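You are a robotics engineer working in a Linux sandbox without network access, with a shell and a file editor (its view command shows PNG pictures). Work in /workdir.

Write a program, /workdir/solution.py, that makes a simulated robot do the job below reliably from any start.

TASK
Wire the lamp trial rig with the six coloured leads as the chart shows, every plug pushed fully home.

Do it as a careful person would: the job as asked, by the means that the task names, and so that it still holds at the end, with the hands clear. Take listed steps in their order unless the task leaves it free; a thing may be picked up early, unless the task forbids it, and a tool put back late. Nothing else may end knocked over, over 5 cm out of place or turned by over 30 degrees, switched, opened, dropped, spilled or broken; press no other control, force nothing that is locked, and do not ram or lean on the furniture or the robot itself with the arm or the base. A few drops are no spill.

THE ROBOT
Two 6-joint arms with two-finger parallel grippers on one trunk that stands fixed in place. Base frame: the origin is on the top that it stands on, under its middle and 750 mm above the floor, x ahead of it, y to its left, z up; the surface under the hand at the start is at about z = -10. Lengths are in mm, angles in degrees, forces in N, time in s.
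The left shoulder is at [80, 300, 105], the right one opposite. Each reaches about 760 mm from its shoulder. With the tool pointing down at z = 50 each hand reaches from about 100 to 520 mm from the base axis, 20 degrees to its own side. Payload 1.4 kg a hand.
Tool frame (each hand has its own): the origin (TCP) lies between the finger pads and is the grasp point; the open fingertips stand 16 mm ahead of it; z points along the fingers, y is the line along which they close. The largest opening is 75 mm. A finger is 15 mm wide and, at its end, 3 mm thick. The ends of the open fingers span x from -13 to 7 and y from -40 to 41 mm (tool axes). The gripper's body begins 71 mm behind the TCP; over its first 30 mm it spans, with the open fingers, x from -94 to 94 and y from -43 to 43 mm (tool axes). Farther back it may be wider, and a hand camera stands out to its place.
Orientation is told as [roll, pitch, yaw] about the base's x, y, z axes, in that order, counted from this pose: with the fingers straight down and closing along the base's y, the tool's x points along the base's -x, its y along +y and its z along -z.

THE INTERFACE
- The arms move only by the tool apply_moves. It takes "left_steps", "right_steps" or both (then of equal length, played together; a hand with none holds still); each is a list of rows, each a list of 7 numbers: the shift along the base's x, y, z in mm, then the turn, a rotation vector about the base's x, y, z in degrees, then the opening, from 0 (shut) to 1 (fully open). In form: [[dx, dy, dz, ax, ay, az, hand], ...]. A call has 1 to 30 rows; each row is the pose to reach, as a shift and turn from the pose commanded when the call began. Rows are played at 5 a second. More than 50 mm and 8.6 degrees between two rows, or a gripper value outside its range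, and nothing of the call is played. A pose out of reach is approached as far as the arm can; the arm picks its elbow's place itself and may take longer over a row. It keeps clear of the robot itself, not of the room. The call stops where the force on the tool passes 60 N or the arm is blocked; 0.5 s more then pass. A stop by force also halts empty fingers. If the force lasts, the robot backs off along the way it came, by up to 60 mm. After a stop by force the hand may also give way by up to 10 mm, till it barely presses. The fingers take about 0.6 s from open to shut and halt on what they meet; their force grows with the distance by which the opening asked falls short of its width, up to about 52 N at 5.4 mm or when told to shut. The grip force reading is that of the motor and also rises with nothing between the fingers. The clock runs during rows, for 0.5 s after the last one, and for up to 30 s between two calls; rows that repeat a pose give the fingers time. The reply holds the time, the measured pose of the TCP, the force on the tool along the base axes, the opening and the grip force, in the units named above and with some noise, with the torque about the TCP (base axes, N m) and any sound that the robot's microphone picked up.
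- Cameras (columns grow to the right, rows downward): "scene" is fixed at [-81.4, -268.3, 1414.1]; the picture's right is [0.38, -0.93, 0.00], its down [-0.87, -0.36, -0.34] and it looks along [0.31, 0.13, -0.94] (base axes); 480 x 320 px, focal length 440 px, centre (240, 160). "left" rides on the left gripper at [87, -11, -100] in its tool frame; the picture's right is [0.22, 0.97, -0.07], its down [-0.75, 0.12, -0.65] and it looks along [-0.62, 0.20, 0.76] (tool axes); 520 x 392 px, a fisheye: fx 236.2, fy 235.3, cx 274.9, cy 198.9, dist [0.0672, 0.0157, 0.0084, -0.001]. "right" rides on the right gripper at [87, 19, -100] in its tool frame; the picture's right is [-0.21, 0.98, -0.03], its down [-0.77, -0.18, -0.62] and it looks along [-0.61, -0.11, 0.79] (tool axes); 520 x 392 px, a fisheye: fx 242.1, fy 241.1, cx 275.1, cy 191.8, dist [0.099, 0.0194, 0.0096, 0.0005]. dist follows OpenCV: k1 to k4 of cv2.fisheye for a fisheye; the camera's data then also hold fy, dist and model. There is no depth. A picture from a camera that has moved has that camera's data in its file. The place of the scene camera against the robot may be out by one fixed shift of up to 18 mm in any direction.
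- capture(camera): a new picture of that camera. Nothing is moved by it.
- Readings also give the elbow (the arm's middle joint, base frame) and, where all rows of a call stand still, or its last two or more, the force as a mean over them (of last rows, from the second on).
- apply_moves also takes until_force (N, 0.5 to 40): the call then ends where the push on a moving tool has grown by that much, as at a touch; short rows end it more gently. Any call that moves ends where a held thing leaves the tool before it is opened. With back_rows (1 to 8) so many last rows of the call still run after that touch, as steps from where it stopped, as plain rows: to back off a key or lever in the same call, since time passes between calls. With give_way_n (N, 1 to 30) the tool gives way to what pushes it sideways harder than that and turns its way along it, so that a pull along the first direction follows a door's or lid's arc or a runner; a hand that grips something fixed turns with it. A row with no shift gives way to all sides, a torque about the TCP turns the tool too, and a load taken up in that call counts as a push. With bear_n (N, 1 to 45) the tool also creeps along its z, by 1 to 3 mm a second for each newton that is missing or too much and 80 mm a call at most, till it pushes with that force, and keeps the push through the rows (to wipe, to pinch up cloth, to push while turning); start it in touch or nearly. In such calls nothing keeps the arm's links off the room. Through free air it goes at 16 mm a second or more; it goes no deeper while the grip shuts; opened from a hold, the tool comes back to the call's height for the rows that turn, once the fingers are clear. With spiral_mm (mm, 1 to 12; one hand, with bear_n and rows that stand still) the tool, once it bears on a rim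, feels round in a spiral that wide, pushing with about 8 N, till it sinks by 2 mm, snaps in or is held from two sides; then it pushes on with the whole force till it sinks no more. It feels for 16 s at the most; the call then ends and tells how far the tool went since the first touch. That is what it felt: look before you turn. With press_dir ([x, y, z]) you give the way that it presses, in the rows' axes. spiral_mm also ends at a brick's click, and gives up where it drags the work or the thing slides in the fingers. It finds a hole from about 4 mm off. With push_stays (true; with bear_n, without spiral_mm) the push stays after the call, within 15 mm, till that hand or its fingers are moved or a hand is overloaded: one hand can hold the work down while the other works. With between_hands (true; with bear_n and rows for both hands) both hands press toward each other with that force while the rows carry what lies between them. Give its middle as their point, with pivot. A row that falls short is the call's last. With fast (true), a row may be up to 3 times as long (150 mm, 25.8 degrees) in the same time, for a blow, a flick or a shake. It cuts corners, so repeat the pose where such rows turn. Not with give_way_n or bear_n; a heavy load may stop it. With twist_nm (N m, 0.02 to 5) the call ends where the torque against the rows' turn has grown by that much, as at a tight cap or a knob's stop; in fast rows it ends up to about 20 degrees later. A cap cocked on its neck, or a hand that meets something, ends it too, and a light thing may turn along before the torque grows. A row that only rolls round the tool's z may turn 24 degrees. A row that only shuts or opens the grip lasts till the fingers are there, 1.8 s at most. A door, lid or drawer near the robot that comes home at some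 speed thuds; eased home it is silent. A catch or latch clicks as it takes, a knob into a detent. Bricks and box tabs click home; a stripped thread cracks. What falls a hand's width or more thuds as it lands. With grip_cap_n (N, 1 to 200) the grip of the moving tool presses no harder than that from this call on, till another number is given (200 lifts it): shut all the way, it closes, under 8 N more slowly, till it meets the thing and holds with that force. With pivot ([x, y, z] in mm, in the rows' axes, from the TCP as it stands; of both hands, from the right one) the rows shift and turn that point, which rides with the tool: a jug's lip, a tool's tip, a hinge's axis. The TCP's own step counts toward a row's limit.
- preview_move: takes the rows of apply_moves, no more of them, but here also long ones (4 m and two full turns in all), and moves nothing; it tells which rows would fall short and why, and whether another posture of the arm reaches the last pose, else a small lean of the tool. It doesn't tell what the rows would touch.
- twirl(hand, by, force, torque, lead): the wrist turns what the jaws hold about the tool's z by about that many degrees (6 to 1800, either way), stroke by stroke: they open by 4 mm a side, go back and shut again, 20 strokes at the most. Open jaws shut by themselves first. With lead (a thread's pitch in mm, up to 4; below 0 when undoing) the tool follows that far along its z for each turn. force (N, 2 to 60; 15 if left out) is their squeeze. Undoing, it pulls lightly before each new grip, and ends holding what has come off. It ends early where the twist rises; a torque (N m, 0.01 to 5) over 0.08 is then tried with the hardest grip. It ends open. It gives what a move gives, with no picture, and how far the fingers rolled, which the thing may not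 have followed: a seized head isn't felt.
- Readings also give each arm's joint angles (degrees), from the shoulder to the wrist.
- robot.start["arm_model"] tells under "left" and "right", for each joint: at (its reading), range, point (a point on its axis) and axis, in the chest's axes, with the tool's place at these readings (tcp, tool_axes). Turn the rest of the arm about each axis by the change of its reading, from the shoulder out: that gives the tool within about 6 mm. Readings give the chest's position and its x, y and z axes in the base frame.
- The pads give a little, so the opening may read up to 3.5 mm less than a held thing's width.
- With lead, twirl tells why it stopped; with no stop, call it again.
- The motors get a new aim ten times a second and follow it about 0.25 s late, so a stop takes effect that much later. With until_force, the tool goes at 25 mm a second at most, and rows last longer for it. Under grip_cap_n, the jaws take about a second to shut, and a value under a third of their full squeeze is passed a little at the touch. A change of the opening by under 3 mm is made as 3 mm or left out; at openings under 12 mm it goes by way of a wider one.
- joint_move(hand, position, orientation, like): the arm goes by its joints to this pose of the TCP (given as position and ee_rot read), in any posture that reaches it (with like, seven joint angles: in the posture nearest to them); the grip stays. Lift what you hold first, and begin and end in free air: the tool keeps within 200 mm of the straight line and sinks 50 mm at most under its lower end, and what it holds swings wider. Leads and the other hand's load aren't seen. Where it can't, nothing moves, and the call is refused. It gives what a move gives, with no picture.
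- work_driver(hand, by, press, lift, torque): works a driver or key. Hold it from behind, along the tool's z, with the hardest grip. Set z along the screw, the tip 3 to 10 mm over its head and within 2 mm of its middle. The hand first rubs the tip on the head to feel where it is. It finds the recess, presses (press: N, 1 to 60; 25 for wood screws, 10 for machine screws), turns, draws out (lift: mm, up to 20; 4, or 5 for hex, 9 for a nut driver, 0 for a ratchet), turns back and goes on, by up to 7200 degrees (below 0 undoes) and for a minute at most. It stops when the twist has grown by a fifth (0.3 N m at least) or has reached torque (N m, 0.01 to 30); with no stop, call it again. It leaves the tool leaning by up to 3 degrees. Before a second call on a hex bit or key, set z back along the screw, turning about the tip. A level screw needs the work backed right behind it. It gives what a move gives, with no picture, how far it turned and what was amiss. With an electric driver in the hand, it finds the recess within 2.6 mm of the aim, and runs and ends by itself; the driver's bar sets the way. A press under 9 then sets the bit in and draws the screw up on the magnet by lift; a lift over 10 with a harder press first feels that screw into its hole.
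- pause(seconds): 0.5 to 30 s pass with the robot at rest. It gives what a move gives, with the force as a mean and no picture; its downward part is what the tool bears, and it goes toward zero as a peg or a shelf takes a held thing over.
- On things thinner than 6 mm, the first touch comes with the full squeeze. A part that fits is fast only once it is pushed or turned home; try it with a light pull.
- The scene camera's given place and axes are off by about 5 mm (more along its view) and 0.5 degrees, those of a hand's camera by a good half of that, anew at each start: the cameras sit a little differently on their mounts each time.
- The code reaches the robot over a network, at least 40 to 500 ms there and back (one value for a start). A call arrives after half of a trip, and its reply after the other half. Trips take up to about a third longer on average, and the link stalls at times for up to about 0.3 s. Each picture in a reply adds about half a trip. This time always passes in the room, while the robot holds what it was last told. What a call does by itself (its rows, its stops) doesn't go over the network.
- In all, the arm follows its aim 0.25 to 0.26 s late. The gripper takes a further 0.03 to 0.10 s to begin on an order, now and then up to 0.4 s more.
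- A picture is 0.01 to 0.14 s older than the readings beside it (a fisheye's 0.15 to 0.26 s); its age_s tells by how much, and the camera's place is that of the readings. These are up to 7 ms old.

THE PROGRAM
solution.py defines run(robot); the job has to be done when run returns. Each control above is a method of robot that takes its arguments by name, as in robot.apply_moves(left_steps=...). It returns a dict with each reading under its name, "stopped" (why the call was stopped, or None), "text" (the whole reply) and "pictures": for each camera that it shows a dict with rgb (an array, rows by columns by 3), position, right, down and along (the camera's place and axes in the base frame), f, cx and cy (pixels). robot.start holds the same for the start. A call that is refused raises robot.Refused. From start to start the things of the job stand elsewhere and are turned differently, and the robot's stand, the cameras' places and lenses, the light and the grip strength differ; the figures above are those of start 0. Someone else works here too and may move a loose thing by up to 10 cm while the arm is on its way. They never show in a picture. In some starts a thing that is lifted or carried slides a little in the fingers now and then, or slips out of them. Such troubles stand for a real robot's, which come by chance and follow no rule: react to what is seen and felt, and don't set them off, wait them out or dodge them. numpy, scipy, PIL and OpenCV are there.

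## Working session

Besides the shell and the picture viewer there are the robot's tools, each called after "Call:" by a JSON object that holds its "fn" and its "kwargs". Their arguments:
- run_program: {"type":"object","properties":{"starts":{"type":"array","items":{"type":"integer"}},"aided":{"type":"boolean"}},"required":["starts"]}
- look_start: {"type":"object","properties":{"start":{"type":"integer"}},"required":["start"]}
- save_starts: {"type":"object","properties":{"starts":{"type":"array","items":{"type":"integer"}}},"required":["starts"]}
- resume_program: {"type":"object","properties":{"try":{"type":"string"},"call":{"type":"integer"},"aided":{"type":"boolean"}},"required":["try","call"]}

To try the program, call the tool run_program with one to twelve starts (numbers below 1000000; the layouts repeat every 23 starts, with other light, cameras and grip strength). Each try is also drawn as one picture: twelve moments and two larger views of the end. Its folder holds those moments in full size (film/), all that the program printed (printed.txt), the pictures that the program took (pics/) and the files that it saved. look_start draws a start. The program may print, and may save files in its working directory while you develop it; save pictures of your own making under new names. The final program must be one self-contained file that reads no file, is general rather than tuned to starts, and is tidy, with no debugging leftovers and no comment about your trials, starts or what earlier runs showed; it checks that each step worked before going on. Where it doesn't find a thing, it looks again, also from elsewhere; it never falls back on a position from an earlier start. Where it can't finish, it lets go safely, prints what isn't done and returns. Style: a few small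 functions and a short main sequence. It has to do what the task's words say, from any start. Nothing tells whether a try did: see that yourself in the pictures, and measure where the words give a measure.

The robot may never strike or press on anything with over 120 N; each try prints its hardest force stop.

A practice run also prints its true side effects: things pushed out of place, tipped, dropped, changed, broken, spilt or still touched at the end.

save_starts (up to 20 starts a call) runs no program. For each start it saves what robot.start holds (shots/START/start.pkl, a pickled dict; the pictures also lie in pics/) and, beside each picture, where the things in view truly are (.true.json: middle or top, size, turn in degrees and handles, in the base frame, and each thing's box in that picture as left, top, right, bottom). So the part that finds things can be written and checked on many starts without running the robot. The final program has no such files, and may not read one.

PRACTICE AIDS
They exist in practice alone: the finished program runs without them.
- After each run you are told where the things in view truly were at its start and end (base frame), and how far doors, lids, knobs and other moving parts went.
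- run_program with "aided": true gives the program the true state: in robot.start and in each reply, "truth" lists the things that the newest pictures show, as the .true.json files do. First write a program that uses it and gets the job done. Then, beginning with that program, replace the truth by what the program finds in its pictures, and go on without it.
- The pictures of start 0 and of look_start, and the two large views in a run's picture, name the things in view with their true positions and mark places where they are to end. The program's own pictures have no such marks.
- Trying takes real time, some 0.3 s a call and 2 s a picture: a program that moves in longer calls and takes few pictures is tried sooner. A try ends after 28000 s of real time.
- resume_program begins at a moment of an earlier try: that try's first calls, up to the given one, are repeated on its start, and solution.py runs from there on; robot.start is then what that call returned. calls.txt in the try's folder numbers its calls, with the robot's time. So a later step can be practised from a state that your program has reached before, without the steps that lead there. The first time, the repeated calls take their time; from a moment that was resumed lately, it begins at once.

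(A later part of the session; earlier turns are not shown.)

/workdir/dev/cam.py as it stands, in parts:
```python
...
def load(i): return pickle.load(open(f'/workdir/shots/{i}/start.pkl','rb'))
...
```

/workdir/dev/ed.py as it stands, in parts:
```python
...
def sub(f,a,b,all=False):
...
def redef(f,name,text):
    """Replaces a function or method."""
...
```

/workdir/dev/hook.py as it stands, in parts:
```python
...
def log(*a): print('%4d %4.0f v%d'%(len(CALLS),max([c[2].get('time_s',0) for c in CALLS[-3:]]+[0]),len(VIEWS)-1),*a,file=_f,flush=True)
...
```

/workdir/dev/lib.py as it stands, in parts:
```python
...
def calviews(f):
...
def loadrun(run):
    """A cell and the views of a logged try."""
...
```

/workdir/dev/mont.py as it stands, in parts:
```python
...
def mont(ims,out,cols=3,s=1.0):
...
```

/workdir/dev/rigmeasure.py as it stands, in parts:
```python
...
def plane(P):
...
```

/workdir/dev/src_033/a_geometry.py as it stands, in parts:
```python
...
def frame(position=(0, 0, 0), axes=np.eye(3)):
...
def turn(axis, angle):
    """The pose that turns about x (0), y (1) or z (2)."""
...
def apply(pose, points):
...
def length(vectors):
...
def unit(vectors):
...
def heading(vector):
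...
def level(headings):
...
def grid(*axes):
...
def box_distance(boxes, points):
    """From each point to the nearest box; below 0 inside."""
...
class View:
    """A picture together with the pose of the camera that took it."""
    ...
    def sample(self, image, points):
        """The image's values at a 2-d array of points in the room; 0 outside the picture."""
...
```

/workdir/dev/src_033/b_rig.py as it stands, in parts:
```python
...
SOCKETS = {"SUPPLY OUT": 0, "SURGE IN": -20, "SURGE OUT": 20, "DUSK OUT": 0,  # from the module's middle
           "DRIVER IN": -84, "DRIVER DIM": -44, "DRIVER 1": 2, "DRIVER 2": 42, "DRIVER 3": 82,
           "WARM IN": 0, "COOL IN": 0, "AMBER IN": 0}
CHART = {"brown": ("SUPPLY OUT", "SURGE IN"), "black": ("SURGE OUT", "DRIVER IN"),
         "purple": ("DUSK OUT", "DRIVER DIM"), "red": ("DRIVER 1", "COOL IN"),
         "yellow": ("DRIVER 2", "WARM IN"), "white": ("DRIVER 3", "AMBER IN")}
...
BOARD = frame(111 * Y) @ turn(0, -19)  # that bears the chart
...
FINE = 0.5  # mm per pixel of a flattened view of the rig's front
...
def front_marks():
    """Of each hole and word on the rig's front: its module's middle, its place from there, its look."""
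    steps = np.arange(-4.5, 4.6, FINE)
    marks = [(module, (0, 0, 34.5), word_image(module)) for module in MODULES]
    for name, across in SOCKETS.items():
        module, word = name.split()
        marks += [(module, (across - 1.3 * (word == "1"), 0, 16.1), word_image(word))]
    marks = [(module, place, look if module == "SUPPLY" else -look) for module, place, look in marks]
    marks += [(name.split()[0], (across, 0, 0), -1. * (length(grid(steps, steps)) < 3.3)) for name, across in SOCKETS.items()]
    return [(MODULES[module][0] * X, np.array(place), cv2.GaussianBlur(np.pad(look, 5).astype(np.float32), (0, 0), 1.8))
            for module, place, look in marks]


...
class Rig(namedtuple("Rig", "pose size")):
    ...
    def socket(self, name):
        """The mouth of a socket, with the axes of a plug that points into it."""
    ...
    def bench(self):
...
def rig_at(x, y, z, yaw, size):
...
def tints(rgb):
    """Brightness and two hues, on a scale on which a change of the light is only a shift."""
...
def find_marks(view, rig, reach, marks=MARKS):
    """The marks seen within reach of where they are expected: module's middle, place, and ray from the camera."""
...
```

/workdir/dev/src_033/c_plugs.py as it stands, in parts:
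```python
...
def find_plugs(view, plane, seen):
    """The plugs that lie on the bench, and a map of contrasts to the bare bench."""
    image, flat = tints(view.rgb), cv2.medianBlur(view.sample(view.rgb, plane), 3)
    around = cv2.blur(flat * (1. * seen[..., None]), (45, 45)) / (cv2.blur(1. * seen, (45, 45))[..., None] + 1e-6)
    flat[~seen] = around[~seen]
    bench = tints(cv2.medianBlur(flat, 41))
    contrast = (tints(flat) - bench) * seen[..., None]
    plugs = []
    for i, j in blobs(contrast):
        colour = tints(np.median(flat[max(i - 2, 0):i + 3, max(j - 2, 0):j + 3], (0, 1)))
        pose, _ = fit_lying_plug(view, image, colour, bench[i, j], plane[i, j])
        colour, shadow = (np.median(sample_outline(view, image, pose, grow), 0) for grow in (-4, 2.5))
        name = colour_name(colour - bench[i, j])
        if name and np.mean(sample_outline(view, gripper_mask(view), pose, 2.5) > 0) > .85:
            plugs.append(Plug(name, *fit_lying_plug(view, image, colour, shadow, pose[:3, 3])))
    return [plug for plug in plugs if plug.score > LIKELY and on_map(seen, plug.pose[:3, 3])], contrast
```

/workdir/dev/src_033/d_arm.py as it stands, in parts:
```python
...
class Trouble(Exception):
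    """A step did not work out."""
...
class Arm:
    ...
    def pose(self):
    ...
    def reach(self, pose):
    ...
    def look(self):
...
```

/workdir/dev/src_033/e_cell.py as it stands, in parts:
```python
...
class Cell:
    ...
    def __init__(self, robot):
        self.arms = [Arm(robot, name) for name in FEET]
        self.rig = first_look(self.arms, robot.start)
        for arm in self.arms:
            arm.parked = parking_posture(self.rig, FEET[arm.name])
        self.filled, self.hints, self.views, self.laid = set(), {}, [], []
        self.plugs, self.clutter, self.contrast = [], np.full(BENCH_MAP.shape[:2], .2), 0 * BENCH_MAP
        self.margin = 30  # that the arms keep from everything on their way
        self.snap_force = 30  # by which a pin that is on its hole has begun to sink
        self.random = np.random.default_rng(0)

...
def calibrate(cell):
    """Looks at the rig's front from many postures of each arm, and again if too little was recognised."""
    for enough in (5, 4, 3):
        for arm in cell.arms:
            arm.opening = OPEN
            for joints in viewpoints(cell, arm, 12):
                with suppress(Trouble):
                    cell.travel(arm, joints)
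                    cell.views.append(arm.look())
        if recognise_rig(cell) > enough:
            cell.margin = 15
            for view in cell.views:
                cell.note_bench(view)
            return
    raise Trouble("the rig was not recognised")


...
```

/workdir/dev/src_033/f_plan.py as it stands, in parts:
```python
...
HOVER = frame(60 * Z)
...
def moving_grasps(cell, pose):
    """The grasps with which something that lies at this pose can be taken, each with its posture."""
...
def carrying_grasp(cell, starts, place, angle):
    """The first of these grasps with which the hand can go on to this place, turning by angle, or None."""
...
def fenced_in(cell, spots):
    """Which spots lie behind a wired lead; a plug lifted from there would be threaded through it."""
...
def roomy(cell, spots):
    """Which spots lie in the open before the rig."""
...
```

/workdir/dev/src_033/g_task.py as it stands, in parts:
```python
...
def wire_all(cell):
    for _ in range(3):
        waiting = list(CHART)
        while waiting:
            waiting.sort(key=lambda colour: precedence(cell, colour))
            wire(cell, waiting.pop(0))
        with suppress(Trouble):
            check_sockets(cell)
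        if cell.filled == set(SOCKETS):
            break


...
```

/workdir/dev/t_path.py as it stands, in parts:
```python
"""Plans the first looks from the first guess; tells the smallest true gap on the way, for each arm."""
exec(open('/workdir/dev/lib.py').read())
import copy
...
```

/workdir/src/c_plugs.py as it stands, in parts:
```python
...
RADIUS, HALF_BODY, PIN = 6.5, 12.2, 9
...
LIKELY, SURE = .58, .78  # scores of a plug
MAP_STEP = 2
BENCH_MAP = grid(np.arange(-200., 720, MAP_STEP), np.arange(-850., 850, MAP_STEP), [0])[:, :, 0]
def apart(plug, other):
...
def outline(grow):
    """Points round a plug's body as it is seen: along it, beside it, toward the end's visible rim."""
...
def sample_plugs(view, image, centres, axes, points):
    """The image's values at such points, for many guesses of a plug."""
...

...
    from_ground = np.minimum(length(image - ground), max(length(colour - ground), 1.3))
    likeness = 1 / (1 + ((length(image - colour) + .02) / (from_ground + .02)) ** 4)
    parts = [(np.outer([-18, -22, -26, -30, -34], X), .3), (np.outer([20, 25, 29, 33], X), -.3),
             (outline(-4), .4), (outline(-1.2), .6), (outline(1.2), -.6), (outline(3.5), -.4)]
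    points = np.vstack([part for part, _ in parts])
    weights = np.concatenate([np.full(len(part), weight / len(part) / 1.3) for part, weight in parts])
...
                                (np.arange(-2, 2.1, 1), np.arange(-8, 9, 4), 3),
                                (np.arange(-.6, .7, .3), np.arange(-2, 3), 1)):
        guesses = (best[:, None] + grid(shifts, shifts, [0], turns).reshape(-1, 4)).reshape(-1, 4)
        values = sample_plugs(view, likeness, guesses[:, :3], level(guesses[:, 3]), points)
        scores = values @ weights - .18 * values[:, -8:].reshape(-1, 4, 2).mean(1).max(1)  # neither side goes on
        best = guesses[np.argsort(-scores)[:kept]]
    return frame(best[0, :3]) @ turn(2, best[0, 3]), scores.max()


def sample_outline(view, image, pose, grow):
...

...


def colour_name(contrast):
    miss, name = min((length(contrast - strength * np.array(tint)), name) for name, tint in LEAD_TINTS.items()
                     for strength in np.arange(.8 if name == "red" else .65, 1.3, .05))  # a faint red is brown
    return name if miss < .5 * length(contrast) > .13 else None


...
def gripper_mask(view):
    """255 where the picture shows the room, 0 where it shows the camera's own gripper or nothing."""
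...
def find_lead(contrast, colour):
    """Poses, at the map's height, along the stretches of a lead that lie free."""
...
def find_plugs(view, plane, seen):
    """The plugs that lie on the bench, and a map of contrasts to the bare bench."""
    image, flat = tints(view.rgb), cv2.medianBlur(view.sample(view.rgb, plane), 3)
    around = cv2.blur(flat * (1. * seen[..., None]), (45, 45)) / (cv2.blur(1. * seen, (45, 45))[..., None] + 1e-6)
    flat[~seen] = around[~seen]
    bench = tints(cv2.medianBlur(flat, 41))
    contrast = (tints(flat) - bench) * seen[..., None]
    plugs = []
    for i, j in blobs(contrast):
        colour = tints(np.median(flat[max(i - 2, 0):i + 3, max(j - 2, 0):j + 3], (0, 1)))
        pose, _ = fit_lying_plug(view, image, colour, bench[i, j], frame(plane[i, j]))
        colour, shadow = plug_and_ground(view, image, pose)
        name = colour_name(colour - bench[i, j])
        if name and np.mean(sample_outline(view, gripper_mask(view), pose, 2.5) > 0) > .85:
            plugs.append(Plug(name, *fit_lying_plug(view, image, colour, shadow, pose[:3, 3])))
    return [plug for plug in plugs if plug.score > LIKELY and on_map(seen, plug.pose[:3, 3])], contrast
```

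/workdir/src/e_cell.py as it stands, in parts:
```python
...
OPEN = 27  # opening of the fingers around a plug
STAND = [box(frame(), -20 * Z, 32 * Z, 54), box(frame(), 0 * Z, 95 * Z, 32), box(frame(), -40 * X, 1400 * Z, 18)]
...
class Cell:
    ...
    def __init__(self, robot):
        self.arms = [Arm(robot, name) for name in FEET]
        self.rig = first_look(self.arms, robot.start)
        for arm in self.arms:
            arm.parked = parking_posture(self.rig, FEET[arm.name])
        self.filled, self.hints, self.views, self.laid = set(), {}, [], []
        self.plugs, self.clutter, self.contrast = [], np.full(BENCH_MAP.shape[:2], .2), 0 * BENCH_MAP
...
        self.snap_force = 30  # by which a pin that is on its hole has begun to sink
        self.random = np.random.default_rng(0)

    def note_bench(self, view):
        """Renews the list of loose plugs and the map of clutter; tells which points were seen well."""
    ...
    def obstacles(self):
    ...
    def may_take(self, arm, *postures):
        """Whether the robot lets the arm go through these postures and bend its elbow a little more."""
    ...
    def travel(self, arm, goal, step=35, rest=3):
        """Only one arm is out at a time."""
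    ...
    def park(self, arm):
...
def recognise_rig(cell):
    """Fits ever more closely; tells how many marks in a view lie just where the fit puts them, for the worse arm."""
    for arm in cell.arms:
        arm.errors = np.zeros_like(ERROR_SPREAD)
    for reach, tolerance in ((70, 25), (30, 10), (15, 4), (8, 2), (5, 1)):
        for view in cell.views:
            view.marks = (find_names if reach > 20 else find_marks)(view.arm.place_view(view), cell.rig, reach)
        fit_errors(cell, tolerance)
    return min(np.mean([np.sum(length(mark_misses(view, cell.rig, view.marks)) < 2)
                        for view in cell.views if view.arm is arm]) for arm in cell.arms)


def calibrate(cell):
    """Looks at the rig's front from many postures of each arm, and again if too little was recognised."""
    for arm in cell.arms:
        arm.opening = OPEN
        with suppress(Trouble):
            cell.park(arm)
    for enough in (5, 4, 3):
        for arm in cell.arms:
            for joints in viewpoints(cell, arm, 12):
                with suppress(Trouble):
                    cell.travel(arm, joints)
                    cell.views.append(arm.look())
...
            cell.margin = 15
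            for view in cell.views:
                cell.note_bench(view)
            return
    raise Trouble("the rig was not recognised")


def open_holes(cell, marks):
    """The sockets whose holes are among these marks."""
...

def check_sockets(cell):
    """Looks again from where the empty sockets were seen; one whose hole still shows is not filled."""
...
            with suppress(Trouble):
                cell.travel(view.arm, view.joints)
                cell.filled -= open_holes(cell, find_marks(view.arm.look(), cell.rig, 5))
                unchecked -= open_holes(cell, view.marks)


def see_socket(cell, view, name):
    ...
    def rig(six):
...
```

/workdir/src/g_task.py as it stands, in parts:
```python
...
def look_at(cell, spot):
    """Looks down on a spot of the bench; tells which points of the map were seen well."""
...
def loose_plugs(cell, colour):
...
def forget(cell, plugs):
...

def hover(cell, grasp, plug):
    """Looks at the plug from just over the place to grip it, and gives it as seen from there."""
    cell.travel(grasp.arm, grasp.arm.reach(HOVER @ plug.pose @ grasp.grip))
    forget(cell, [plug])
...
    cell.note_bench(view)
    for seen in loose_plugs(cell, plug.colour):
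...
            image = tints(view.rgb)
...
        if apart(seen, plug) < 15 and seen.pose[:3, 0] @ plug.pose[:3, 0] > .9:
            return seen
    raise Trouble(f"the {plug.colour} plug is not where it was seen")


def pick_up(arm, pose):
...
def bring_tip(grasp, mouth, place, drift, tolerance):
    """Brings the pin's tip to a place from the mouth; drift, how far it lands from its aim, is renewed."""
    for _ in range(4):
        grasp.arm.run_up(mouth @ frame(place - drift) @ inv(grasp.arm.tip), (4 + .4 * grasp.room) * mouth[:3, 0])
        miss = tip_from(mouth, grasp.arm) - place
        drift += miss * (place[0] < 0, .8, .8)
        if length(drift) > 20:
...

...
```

```bash
cd /workdir && cp -r src dev/src_033 && python3 - <<'E'
exec(open('dev/ed.py').read())
sub('e',"self.margin = 30  # that the arms keep from everything on their way","self.margin = 45  # that the arms keep from everything on their way; less once they are calibrated")
sub('e',"gap=35)","gap=42)")
sub('e','''    for enough in (5, 4, 3):
        for arm in cell.arms:
            arm.opening = OPEN
            for joints''','''    for arm in cell.arms:
        arm.opening = OPEN
        with suppress(Trouble):
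            cell.park(arm)
    for enough in (5, 4, 3):
        for arm in cell.arms:
            for joints''')
sub('e',"        if recognise_rig(cell) > enough:","        if {view.arm for view in cell.views} == set(cell.arms) and recognise_rig(cell) > enough:")
redef('e','check_sockets','''
def check_sockets(cell):
    """Looks again from where the empty sockets were seen; one whose hole still shows is not filled."""
    views, unchecked = list(cell.views), set(SOCKETS)
    while views:
        views.sort(key=lambda view: len(open_holes(cell, view.marks) & unchecked))
        view = views.pop()
        if open_holes(cell, view.marks) & unchecked:
            with suppress(Trouble):
                cell.travel(view.arm, view.joints)
                cell.filled -= open_holes(cell, find_marks(view.arm.look(), cell.rig, 5))
                unchecked -= open_holes(cell, view.marks)
''')
redef('c','fit_lying_plug','''
def fit_lying_plug(view, image, colour, ground, guess, spin=180):
    """The pose, near the guess and turned by spin at most, at which a plug of this colour best explains the image."""
    from_ground = np.minimum(length(image - ground), max(length(colour - ground), 1.3))
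    likeness = 1 / (1 + ((length(image - colour) + .02) / (from_ground + .02)) ** 4)
    parts = [(np.outer([-18, -22, -26, -30, -34], X), .3), (np.outer([20, 25, 29, 33], X), -.3),
             (outline(-4), .4), (outline(-1.2), .6), (outline(1.2), -.6), (outline(3.5), -.4)]
    points = np.vstack([part for part, _ in parts])
    weights = np.concatenate([np.full(len(part), weight / len(part) / 1.3) for part, weight in parts])
    best = np.array([[*guess[:3, 3], heading(guess[:, 0])]])
    for shifts, turns, kept in ((np.arange(-14, 15, 2), np.arange(-spin, spin, 15), 16),
                                (np.arange(-2, 2.1, 1), np.arange(-8, 9, 4), 3),
                                (np.arange(-.6, .7, .3), np.arange(-2, 3), 1)):
        guesses = (best[:, None] + grid(shifts, shifts, [0], turns).reshape(-1, 4)).reshape(-1, 4)
        values = sample_plugs(view, likeness, guesses[:, :3], level(guesses[:, 3]), points)
        scores = values @ weights - .18 * values[:, -8:].reshape(-1, 4, 2).mean(1).max(1)  # neither side goes on
        best = guesses[np.argsort(-scores)[:kept]]
    return frame(best[0, :3]) @ turn(2, best[0, 3]), scores.max()
''')
sub('c','''def colour_name(''','''def plug_and_ground(view, image, pose):
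    """The tints within a plug's outline and just outside it."""
    return [np.median(sample_outline(view, image, pose, grow), 0) for grow in (-4, 2.5)]


def colour_name(''')
sub('c',"bench[i, j], plane[i, j])","bench[i, j], frame(plane[i, j]))")
sub('c',"(np.median(sample_outline(view, image, pose, grow), 0) for grow in (-4, 2.5))\n        name","plug_and_ground(view, image, pose)\n        name")
redef('g','hover','''
def hover(cell, grasp, plug):
    """Looks at the plug from just over the place to grip it, and gives it as seen from there."""
    cell.travel(grasp.arm, grasp.arm.reach(HOVER @ plug.pose @ grasp.grip))
    forget(cell, [plug])
    view = grasp.arm.look()
    cell.note_bench(view)
    for seen in loose_plugs(cell, plug.colour):
        if apart(seen, plug) < 15 and seen.score < SURE < plug.score:  # the better look tells which way it points
            image = tints(view.rgb)
            seen.pose[:], _ = fit_lying_plug(view, image, *plug_and_ground(view, image, seen.pose), plug.pose, spin=60)
        if apart(seen, plug) < 15 and seen.pose[:3, 0] @ plug.pose[:3, 0] > .9:
            return seen
    raise Trouble(f"the {plug.colour} plug is not where it was seen")
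''')
sub('g',"    for _ in range(3):\n        waiting","    for _ in range(4):\n        waiting")
E
awk 'length>120{print FILENAME": "FNR": "$0}' src/*.py
cat > dev/t_unused.py <<'E'
import ast,re,glob,collections
s=''.join(open(f).read() for f in sorted(glob.glob('/workdir/src/*.py'))); t=ast.parse(s)
loads=collections.Counter([n.id for n in ast.walk(t) if isinstance(n,ast.Name) and isinstance(n.ctx,ast.Load)]+[n.attr for n in ast.walk(t) if isinstance(n,ast.Attribute) and isinstance(n.ctx,ast.Load)])
defs=[n.name for n in ast.walk(t) if isinstance(n,(ast.FunctionDef,ast.ClassDef))]+[n.id for n in ast.walk(t) if isinstance(n,ast.Name) and isinstance(n.ctx,ast.Store)]+[n.attr for n in ast.walk(t) if isinstance(n,ast.Attribute) and isinstance(n.ctx,ast.Store)]+[a.asname or a.name for n in ast.walk(t) if isinstance(n,(ast.Import,ast.ImportFrom)) for a in n.names]
print('unused',sorted({d for d in defs if not loads[d]}))
for f in ast.walk(t):
    if isinstance(f,ast.FunctionDef):
        L={n.id for n in ast.walk(f) if isinstance(n,ast.Name) and isinstance(n.ctx,ast.Load)}
        u=({a.arg for a in f.args.args}|{n.id for n in ast.walk(f) if isinstance(n,ast.Name)})-L-{'_','self'}
        if u: print(f.name,u)
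print('longest',sorted([(f.end_lineno-f.lineno+1,f.name) for f in ast.walk(t) if isinstance(f,ast.FunctionDef)])[-5:])
E
python3 dev/t_unused.py
```

```text
src/b_rig.py: 41:     marks += [(name.split()[0], (across, 0, 0), -1. * (length(grid(steps, steps)) < 3.3)) for name, across in SOCKETS.items()]
src/b_rig.py: 64:         parts = [(middle, (-width / 2, 0, -50), (width / 2, depth, top)) for middle, width, depth, top, _ in MODULES.values()]
src/c_plugs.py: 19:     cells = np.clip(((points - BENCH_MAP[0, 0])[..., :2] / MAP_STEP).round(), 0, np.subtract(image.shape, 1)).astype(int)
src/c_plugs.py: 88:     rear, front = (edge(end, range(0, 360, 12) if end * eye > 0 else range(-50, 51, 10)) for end in (-HALF_BODY, HALF_BODY))
src/d_arm.py: 32:     return np.max([length(steps[:, :3, 3]) / shift, turns / angle, abs(np.diff(path, axis=0)).max(1) / (1.5 * angle)], 0)
src/f_plan.py: 33:     return None if ask and joints is not None and not cell.may_take(grasp.arm, *np.linspace(above, joints, 4)) else joints
src/f_plan.py: 153:     poses = [frame((cell.rig.bench() + RADIUS) * Z) @ pose for pose in find_lead(cell.contrast * near[..., None], colour)]
src/g_task.py: 31:     spots = np.vstack([*cell.hints.pop(colour, []), *doubts, spots[(box_distance(STAND, spots) > 10) & (spots[:, 0] > -100)]])
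unused ['_', '__init__', 'run']
longest [(18, 'push_in'), (19, 'see_held'), (20, 'plug_in'), (22, 'spot_rig'), (29, 'ways_to_drag')]
```

```bash
cd /workdir && python3 - <<'E'
exec(open('dev/ed.py').read())
sub('c',"colour, shadow, pose[:3, 3])))","colour, shadow, pose)))")
sub('b','''    steps = np.arange(-4.5, 4.6, FINE)
''','''    steps = np.arange(-4.5, 4.6, FINE)
    hole = -1. * (length(grid(steps, steps)) < 3.3)
''')
sub('b',"-1. * (length(grid(steps, steps)) < 3.3)) for name","hole) for name")
sub('b',"(width / 2, depth, top)) for middle","(width / 2, depth, top))\n                 for middle")
sub('c','''    cells = np.clip(((points - BENCH_MAP[0, 0])[..., :2] / MAP_STEP).round(), 0, np.subtract(image.shape, 1)).astype(int)
''','''    cells = ((points - BENCH_MAP[0, 0])[..., :2] / MAP_STEP).round().astype(int)
    cells = np.clip(cells, 0, np.subtract(image.shape, 1))
''')
sub('c',"range(-50, 51, 10)) for end in","range(-50, 51, 10))\n                   for end in")
sub('d','''    return np.max([length(steps[:, :3, 3]) / shift, turns / angle, abs(np.diff(path, axis=0)).max(1) / (1.5 * angle)], 0)''',
'''    bends = abs(np.diff(path, axis=0)).max(1)
    return np.max([length(steps[:, :3, 3]) / shift, turns / angle, bends / (1.5 * angle)], 0)''')
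sub('f','''    return None if ask and joints is not None and not cell.may_take(grasp.arm, *np.linspace(above, joints, 4)) else joints''',
'''    refused = ask and joints is not None and not cell.may_take(grasp.arm, *np.linspace(above, joints, 4))
    return None if refused else joints''')
redef('f','ways_to_drag','''
def free_stretches(cell, colour, plug, anchor):
    """Poses at which a lead lies free to be gripped; plug is None if it is hidden."""
    if plug:
        for back in (90, 200):
            look_at(cell, apply(plug.pose, -back * X))
        near = length(BENCH_MAP - apply(plug.pose, -120 * X)) < 170
    else:
        near = length(BENCH_MAP - np.mean([cell.rig.socket(name)[:3, 3] for name in CHART[colour]], 0)) < 550
    near &= (box_distance(cell.obstacles(), BENCH_MAP) > 12) & ~fenced_in(cell, BENCH_MAP)
    if anchor is not None:
        near &= length(BENCH_MAP - anchor) > 100  # nearer to its socket the lead hangs in the air
    height = frame((cell.rig.bench() + RADIUS) * Z)
    return [height @ pose for pose in find_lead(cell.contrast * near[..., None], colour)]


def ways_to_drag(cell, colour, plug, anchor):
    """Ways to draw a plug into the open by its lead; anchor is where its other end is plugged in, or None."""
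    poses = free_stretches(cell, colour, plug, anchor)
    if not poses:
        return
    start = cell.rig.pose[:3, 3] if anchor is None else anchor
    end = (plug.pose if plug else max(poses, key=lambda pose: length(pose[:3, 3] - start)))[:3, 3]
    for pose in sorted(poses, key=lambda pose: abs(length(pose[:3, 3] - end) - 70))[::4]:
        spots = pose[:3, 3] + cell.random.uniform((-200, -200, 0), (200, 200, 0), (400, 3))
        pulls = length(spots - end) - length(pose[:3, 3] - end)
        costs = length(spots - pose[:3, 3]) - .7 * pulls - 200 * roomy(cell, end + pulls[:, None] * unit(spots - end))
        allowed = (pulls > 70) & roomy(cell, spots)
        if anchor is not None:
            allowed &= length(spots - anchor) < max(length(pose[:3, 3] - anchor), 130)
        starts = moving_grasps(cell, pose) if allowed.any() else []
        for place in (frame(spots[i], pose[:3, :3]) for i in np.argsort(costs) if allowed[i]):
            grasp = carrying_grasp(cell, starts, place, 0)
            if grasp:
                yield drag_lead, grasp, pose, place
                break
''')
sub('g','''    spots = np.vstack([*cell.hints.pop(colour, []), *doubts, spots[(box_distance(STAND, spots) > 10) & (spots[:, 0] > -100)]])''',
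'''    spots = spots[(box_distance(STAND, spots) > 10) & (spots[:, 0] > -100)]
    spots = np.vstack([*cell.hints.pop(colour, []), *doubts, spots])''')
E
cat > dev/t.py <<'E'
exec(open('dev/lib.py').read())
ims=[]
for run in '032_start64 032_start65 033_start93 032_start112 031_start59 031_start62'.split():
    c,V,C=loadrun(run); V=[v for v in V if not v.why]
    P=apply(c.rig.pose@BOARD,grid(np.arange(380,30,-1.),[0],np.arange(-230,260,1.))[:,0,:,::-1])
    best=np.zeros(P.shape[:2]); out=np.zeros(P.shape,np.uint8)
    for v in V:
        q=(v.sample(gripper_mask(v),P)>250)*np.maximum(unit(P-v.pose[:3,3])@(c.rig.pose@BOARD)[:3,1],0)/length(P-v.pose[:3,3])
        m=q>best; out[m]=v.sample(v.rgb,P)[m]; best=np.maximum(best,q)
    ims.append(out[...,::-1])
mont(ims,'v/a.png',3)
E
python3 dev/t.py
```

```text
(no output)
```

View /workdir/v/a.png

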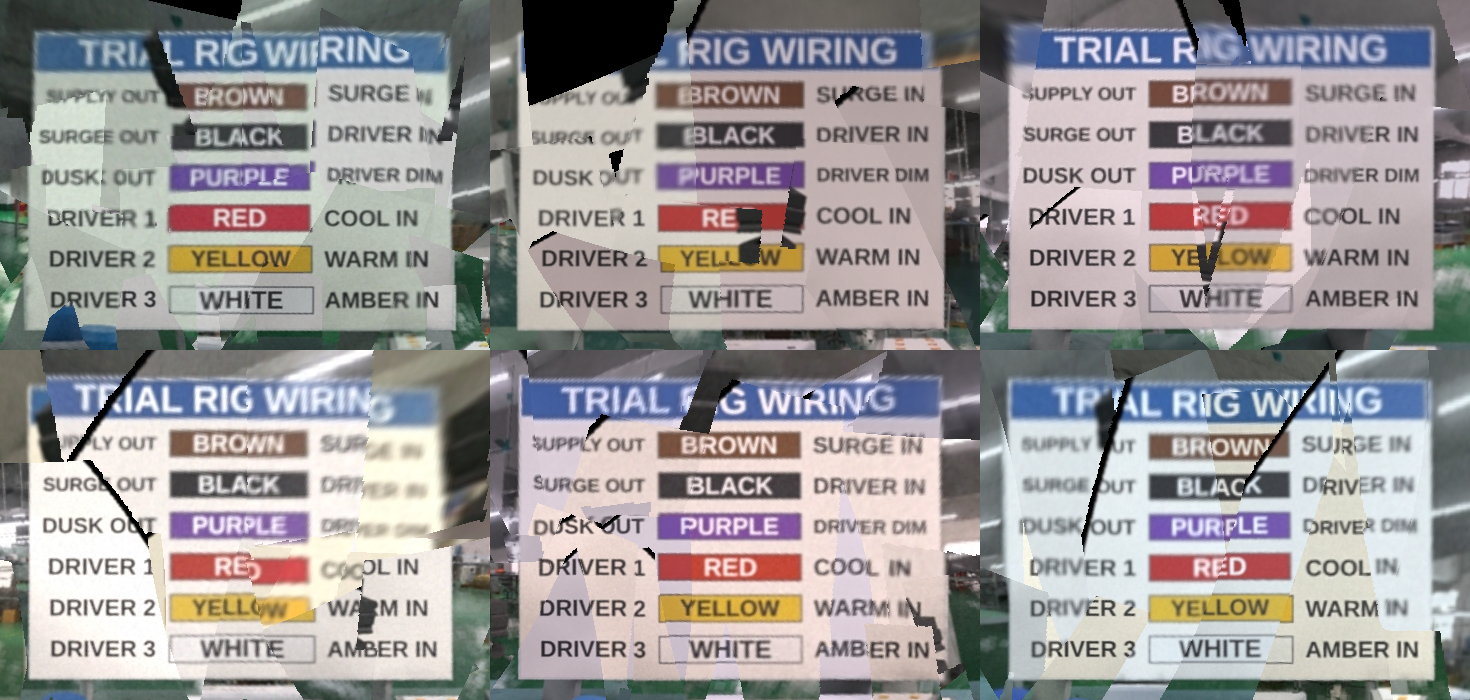

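```bash
cd /workdir && python3 -c "import cv2;print(cv2.__version__)"; cat > dev/t_read0.py <<'E'
exec(open('/workdir/dev/lib.py').read())
out={}
for f in sorted(glob.glob('runs/0[1-3]*/log.pkl')):
    run=f.split('/')[1]
    if run<'015' or run=='027_start54': continue
    try: c,V,C=loadrun(run)
    except Exception as e: print(run,repr(e)[:50]); continue
    V=[v for v in V[:24] if not v.why]
    if len(V)<15: continue
    out[run]=(c.D['numbers'],[dict(v.__dict__,arm=None) for v in V])
pickle.dump(out,open('/tmp/calviews.pkl','wb')); print(len(out))
E
python3 dev/t_read0.py; cat > dev/t_read.py <<'E'
exec(open('/workdir/dev/lib.py').read())
from scipy.optimize import linear_sum_assignment
LETTER_WIDTHS={**dict.fromkeys(" I",.278),**dict.fromkeys("123",.556),**dict.fromkeys("LT",.611),**dict.fromkeys("EPSVY",.667),"G":.778,"O":.778,"M":.833,"W":.944}
def glyph(word,size):
    canvas = np.zeros((120, 100 * len(word)+30), np.uint8)
    cv2.putText(canvas, word, (15, 90), cv2.FONT_HERSHEY_SIMPLEX, 3, 255, 12)
    x, y, w, h = cv2.boundingRect(canvas)
    return cv2.resize(canvas[y:y + h, x:x + w], size or (round(w*70/h),70), interpolation=cv2.INTER_AREA) / 255 if w else np.zeros(size[::-1])
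def phrase(text,height,mode):
    im=np.hstack([np.pad(glyph(ch,(round(100*LETTER_WIDTHS.get(ch,.722))-10,69)),((0,0),(5,5))) for ch in text]) if mode=='letters' else glyph(text,None)
    out=[]
    for k in (1,) if mode=='letters' else (.94,.97,1,1.03,1.06):
        s=min(height/70,116/im.shape[1])
        out.append(cv2.GaussianBlur(np.pad(cv2.resize(im,None,fx=s*k,fy=s,interpolation=cv2.INTER_AREA),3).astype(np.float32),(0,0),1))
    return out
D=pickle.load(open('/tmp/calviews.pkl','rb')); mode=sys.argv[1]
names=[a for a,b in CHART.values()]+[c.upper() for c in CHART]+[b for a,b in CHART.values()]
T=[phrase(n,15 if ' ' in n else 16.5,mode) for n in names]
if mode=='letters': mont([np.dstack([255*np.pad(t[0],((0,30-t[0].shape[0]),(0,130-t[0].shape[1])))]*3).astype(np.uint8) for t in T],'v/a.png',6)
for run,(numbers,views) in D.items():
    rig=rig_at(*numbers); S=[]
    P=apply(rig.pose@BOARD,grid(np.arange(325,40,-1.),[0],np.arange(-230,240,1.))[:,0,:,::-1])
    for d in views:
        v=View.__new__(View); v.__dict__.update(d); im=v.sample(cv2.cvtColor(v.rgb,cv2.COLOR_RGB2GRAY),P).astype(np.float32); s=np.zeros((18,18))
        for j,ts in enumerate(T):
            for t in ts:
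                r=cv2.matchTemplate(im,t,cv2.TM_CCOEFF_NORMED); r=abs(r) if ' ' not in names[j] else -r
                for i,(x,z) in enumerate(itertools.product((-130,12,150),np.linspace(285,78,6))):
                    a,b=round(325-z-t.shape[0]/2),round(x+230-t.shape[1]/2); s[i,j]=max(s[i,j],r[a-12:a+13,b-20:b+21].max())
        S.append(s)
    s=np.max(S,0); ok=(linear_sum_assignment(-s)[1]==np.arange(18)).all(); d=np.diag(s); m=d[:,None]+d-s-s.T+9*np.eye(18); i,j=np.unravel_index(m.argmin(),m.shape)
    print(run,ok,'low %.2f %s margin %.3f %s/%s'%(d.min(),names[d.argmin()],m.min(),names[i],names[j]),flush=True)
print(d.round(2))
E
time python3 dev/t_read.py letters
```

```text
4.12.0
40
015_start1 True low 0.56 DRIVER 1 margin 0.016 DRIVER 2/DRIVER 3
015_start2 True low 0.67 DRIVER 2 margin 0.005 DRIVER 2/DRIVER 3
015_start3 True low 0.65 DRIVER 1 margin 0.002 DRIVER 2/DRIVER 3
015_start4 True low 0.67 SURGE IN margin 0.018 DRIVER 2/DRIVER 3
015_start5 True low 0.62 DRIVER 2 margin 0.007 DRIVER 2/DRIVER 3
015_start6 False low 0.59 DRIVER 1 margin -0.008 DRIVER 2/DRIVER 3
016_start3 True low 0.44 SUPPLY OUT margin 0.001 DRIVER 2/DRIVER 3
016_start4 True low 0.67 DRIVER 2 margin 0.006 DRIVER 2/DRIVER 3
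019_start3 True low 0.21 SUPPLY OUT margin 0.004 DRIVER 1/DRIVER 3
019_start4 True low 0.67 DRIVER 2 margin 0.015 DRIVER 1/DRIVER 3
019_start7 True low 0.65 DRIVER 1 margin 0.004 DRIVER 2/DRIVER 3
023_start1 True low 0.61 DRIVER 1 margin 0.006 DRIVER 1/DRIVER 3
023_start15 True low 0.34 BROWN margin 0.003 DRIVER 2/DRIVER 3
023_start22 True low 0.66 DRIVER 2 margin 0.023 DRIVER 1/DRIVER 3
023_start6 True low 0.58 DRIVER 1 margin 0.005 DRIVER 2/DRIVER 3
024_start1 True low 0.56 DRIVER 1 margin 0.007 DRIVER 2/DRIVER 3
024_start12 True low 0.65 DRIVER 1 margin 0.011 DRIVER 2/DRIVER 3
024_start20 False low 0.23 DRIVER IN margin -0.242 WHITE/DRIVER IN
024_start22 True low 0.63 DRIVER 1 margin 0.023 DRIVER 1/DRIVER 3
025_start46 True low 0.50 DRIVER 1 margin 0.017 DRIVER 1/DRIVER 3
025_start47 True low 0.66 DRIVER 1 margin 0.006 DRIVER 2/DRIVER 3
025_start48 True low 0.65 WARM IN margin 0.012 DRIVER 2/DRIVER 3
025_start51 False low 0.59 DRIVER 2 margin -0.013 DRIVER 2/DRIVER 3
025_start53 True low 0.66 DRIVER 2 margin 0.013 DRIVER 1/DRIVER 3
025_start66 False low 0.44 SUPPLY OUT margin -0.007 DRIVER 2/DRIVER 3
026_start70 False low 0.24 SUPPLY OUT margin -0.050 SUPPLY OUT/SURGE OUT
027_start55 True low 0.60 DRIVER 2 margin 0.016 DRIVER 2/DRIVER 3
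027_start56 True low 0.67 DRIVER 2 margin 0.006 DRIVER 1/DRIVER 3
027_start57 False low 0.59 DRIVER 1 margin -0.001 DRIVER 2/DRIVER 3
031_start59 True low 0.64 DRIVER 2 margin 0.018 DRIVER 2/DRIVER 3
031_start60 True low 0.66 SURGE IN margin 0.016 DRIVER 2/DRIVER 3
031_start62 True low 0.64 DRIVER 2 margin 0.009 DRIVER 1/DRIVER 3
031_start77 False low 0.57 DRIVER 2 margin -0.007 DRIVER 1/DRIVER 2
032_start112 True low 0.62 DRIVER 2 margin 0.013 DRIVER 2/DRIVER 3
032_start63 False low 0.66 WARM IN margin -0.014 WARM IN/AMBER IN
032_start64 False low 0.58 DRIVER 1 margin -0.007 DRIVER 2/DRIVER 3
032_start65 False low 0.27 SUPPLY OUT margin -0.002 DRIVER 2/DRIVER 3
032_start67 True low 0.66 WARM IN margin 0.009 DRIVER 1/DRIVER 3
033_start116 True low 0.65 DRIVER 1 margin 0.010 DRIVER 2/DRIVER 3
033_start93 True low 0.62 DRIVER 1 margin 0.003 DRIVER 1/DRIVER 3
[0.78 0.86 0.93 0.62 0.64 0.68 0.78 0.85 0.89 0.8  0.9  0.7  0.67 0.82 0.87 0.76 0.71 0.74]
real	0m37.573s
user	0m34.802s
sys	0m2.573s
```

```bash
cd /workdir && sed -i 's/phrase(n,15 if . . in n else 16.5,mode)/phrase(n,float(sys.argv[2]),mode)/' dev/t_read.py && (python3 dev/t_read.py letters 16.5 > /tmp/b.txt & python3 dev/t_read.py letters 16.2 > /tmp/a.txt; wait); sort -k1,1 /tmp/a.txt | awk '{print}' | cut -c1-110; tail -1 /tmp/b.txt; grep -c True /tmp/b.txt
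```

```text
015_start1 True low 0.63 WHITE margin 0.019 DRIVER 1/DRIVER 3
015_start2 True low 0.69 WHITE margin 0.015 DRIVER 1/DRIVER 3
015_start3 True low 0.69 BROWN margin 0.006 DRIVER 1/DRIVER 3
015_start4 True low 0.70 DRIVER IN margin 0.006 DRIVER 1/DRIVER 3
015_start5 True low 0.65 DRIVER IN margin 0.012 DRIVER 1/DRIVER 3
015_start6 True low 0.67 WHITE margin 0.012 DRIVER 1/DRIVER 3
016_start3 True low 0.44 SUPPLY OUT margin 0.003 DRIVER 1/DRIVER 3
016_start4 True low 0.69 WHITE margin 0.008 DRIVER 1/DRIVER 3
019_start3 True low 0.21 SUPPLY OUT margin 0.015 DRIVER 1/DRIVER 3
019_start4 True low 0.69 WHITE margin 0.010 DRIVER 1/DRIVER 3
019_start7 True low 0.68 WHITE margin 0.010 DRIVER 1/DRIVER 3
023_start1 False low 0.62 WHITE margin -0.000 DRIVER 1/DRIVER 3
023_start15 True low 0.35 BROWN margin 0.001 DRIVER 1/DRIVER 3
023_start22 True low 0.69 DRIVER IN margin 0.015 DRIVER 1/DRIVER 3
023_start6 True low 0.68 WHITE margin 0.008 DRIVER 1/DRIVER 3
024_start1 True low 0.62 SUPPLY OUT margin 0.008 DRIVER 1/DRIVER 3
024_start12 True low 0.69 WHITE margin 0.019 DRIVER 1/DRIVER 3
024_start20 False low 0.24 SUPPLY OUT margin -0.218 SUPPLY OUT/WHITE
024_start22 True low 0.69 WHITE margin 0.016 DRIVER 1/DRIVER 3
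025_start46 True low 0.62 WHITE margin 0.017 DRIVER 1/DRIVER 3
025_start47 True low 0.67 WHITE margin 0.017 DRIVER 1/DRIVER 3
025_start48 False low 0.65 WHITE margin -0.003 DRIVER 1/DRIVER 3
025_start51 True low 0.65 WHITE margin 0.011 DRIVER 1/DRIVER 3
025_start53 True low 0.65 WHITE margin 0.020 DRIVER 1/DRIVER 3
025_start66 True low 0.44 SUPPLY OUT margin 0.009 DRIVER 1/DRIVER 3
026_start70 False low 0.24 SUPPLY OUT margin -0.050 SUPPLY OUT/SURGE OUT
027_start55 True low 0.60 WHITE margin 0.020 DRIVER 1/DRIVER 3
027_start56 True low 0.68 WHITE margin 0.010 DRIVER 1/DRIVER 3
027_start57 True low 0.68 WHITE margin 0.011 DRIVER 1/DRIVER 3
031_start59 True low 0.62 WHITE margin 0.017 DRIVER 1/DRIVER 3
031_start60 True low 0.66 WHITE margin 0.007 DRIVER 1/DRIVER 3
031_start62 True low 0.63 WHITE margin 0.001 DRIVER 1/DRIVER 3
031_start77 True low 0.66 WHITE margin 0.020 DRIVER 1/DRIVER 3
032_start112 True low 0.67 DRIVER IN margin 0.021 DRIVER 1/DRIVER 3
032_start63 True low 0.70 WHITE margin 0.016 DRIVER 1/DRIVER 3
032_start64 True low 0.67 WHITE margin 0.014 DRIVER 1/DRIVER 3
032_start65 True low 0.27 SUPPLY OUT margin 0.004 DRIVER 1/DRIVER 3
032_start67 True low 0.65 WHITE margin 0.017 DRIVER 1/DRIVER 3
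033_start116 True low 0.68 WHITE margin 0.016 DRIVER 1/DRIVER 3
033_start93 True low 0.67 WHITE margin 0.008 DRIVER 1/DRIVER 3
[0.78 0.86 0.87 0.87 0.96 0.95 0.76 0.8  0.85 0.76 0.92 0.67 0.91 0.87 0.87 0.91 0.91 0.95]
[0.78 0.86 0.87 0.85 0.92 0.9  0.78 0.85 0.89 0.8  0.9  0.7  0.86 0.87 0.87 0.87 0.91 0.92]
18
```

```bash
cd /workdir && cat > dev/t_read2.py <<'E'
src=open('/workdir/dev/t_read.py').read(); exec(src[:src.index('D=pickle')])
D=pickle.load(open('/tmp/calviews.pkl','rb'))
names=[a for a,b in CHART.values()]+[c.upper() for c in CHART]+[b for a,b in CHART.values()]
crops=[]; R=[]
for run in '033_start93 031_start59 032_start64 027_start56 025_start46'.split():
    numbers,views=D[run]; rig=rig_at(*numbers); row=[]
    for (x,z),n in zip(itertools.product((-130,12,150),np.linspace(285,78,6)),names):
        P=apply(rig.pose@BOARD,grid(z+np.arange(22,-22,-.5),[0],x+np.arange(-80,80,.5))[:,0,:,::-1]); ims=[]
        for d in views:
            v=View.__new__(View); v.__dict__.update(d); ims.append(v.sample(cv2.cvtColor(v.rgb,cv2.COLOR_RGB2GRAY),P).astype(np.float32))
        big=np.hstack([np.pad(glyph(ch,(round(100*LETTER_WIDTHS.get(ch,.722))-10,69)),((0,0),(5,5))) for ch in n])
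        def T(w,h): return cv2.GaussianBlur(np.pad(cv2.resize(big,(w,h),interpolation=cv2.INTER_AREA),5).astype(np.float32),(0,0),1.8)
        def sc(im,t): return abs(cv2.matchTemplate(im,t,cv2.TM_CCOEFF_NORMED)).max()
        w0=min(round(big.shape[1]*.47),232); t=T(w0,round(69*w0/big.shape[1])); im=max(ims,key=lambda im:sc(im,t))
        s,w,h=max((sc(im,T(w,h)),w,h) for w in range(w0-12,w0+13) for h in range(24,38)); r=abs(cv2.matchTemplate(im,T(w,h),cv2.TM_CCOEFF_NORMED)); i,j=np.unravel_index(r.argmax(),r.shape)
        row.append((s,w/2,h/2,w/2/big.shape[1]*100,x+(j-r.shape[1]/2)/2,z-(i-r.shape[0]/2)/2))
        if run=='033_start93': crops.append(np.dstack([im]*3).astype(np.uint8))
    R.append(row); print(run,numbers[4],np.array(row)[[3,4,5,15,16,17],3].mean())
for n,r,sd in zip(names,np.median(R,0),np.std(R,0)): print('%-11s'%n,r,sd[[1,4,5]])
mont(crops,'v/a.png',3)
E
python3 dev/t_read2.py
```

```text
033_start93 1.0006743773369762 23.104661944369685
031_start59 1.000884964158219 23.083633442784876
032_start64 1.0173712158409718 23.084677931579918
027_start56 0.9829436838261739 23.100768954865188
025_start46 0.9854173152489071 23.15630575933247
SUPPLY OUT  [   0.88  112.5    12.5    17.58 -131.25  286.25] [0.55 3.11 1.37]
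SURGE OUT   [   0.94  113.     13.     18.99 -132.5   245.85] [0.51 1.64 1.19]
DUSK OUT    [   0.97  113.5    15.     21.74 -132.5   204.95] [0.71 1.42 0.96]
DRIVER 1    [   0.89  107.     16.5    23.16 -129.25  163.8 ] [0.4  1.18 0.8 ]
DRIVER 2    [   0.95  107.     16.5    23.16 -128.75  122.4 ] [0.58 0.8  0.74]
DRIVER 3    [   0.95  106.5    16.     23.05 -127.     81.75] [0.   0.86 0.73]
BROWN       [  0.9   94.    17.    24.23   9.25 284.5 ] [0.93 3.71 1.58]
BLACK       [  0.94  85.5   17.    24.5    8.5  243.85] [0.49 3.93 0.89]
PURPLE      [  0.95  97.5   16.5   24.01  10.75 203.2 ] [0.24 2.41 0.72]
RED         [  0.94  53.5   17.5   25.36  10.   162.8 ] [0.32 2.92 0.99]
YELLOW      [  0.92  98.5   16.    23.01  10.5  123.15] [0.71 0.46 1.08]
WHITE       [ 0.85 81.5  17.5  25.31  9.5  80.5 ] [0.2  1.45 0.76]
SURGE IN    [  0.94 110.5   16.    22.83 150.25 285.5 ] [0.32 2.09 0.94]
DRIVER IN   [  0.93 113.    15.5   22.33 151.75 244.85] [0.2  2.12 0.76]
DRIVER DIM  [  0.94 114.    13.    19.35 152.   205.2 ] [0.37 1.83 0.72]
COOL IN     [  0.95  95.    16.5   22.78 142.5  164.05] [0.32 1.41 0.64]
WARM IN     [  0.91 105.    17.    23.39 146.75 122.65] [0.4  0.98 0.89]
AMBER IN    [  0.94 114.    16.5   23.08 151.75  82.  ] [0.   0.68 0.51]
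```

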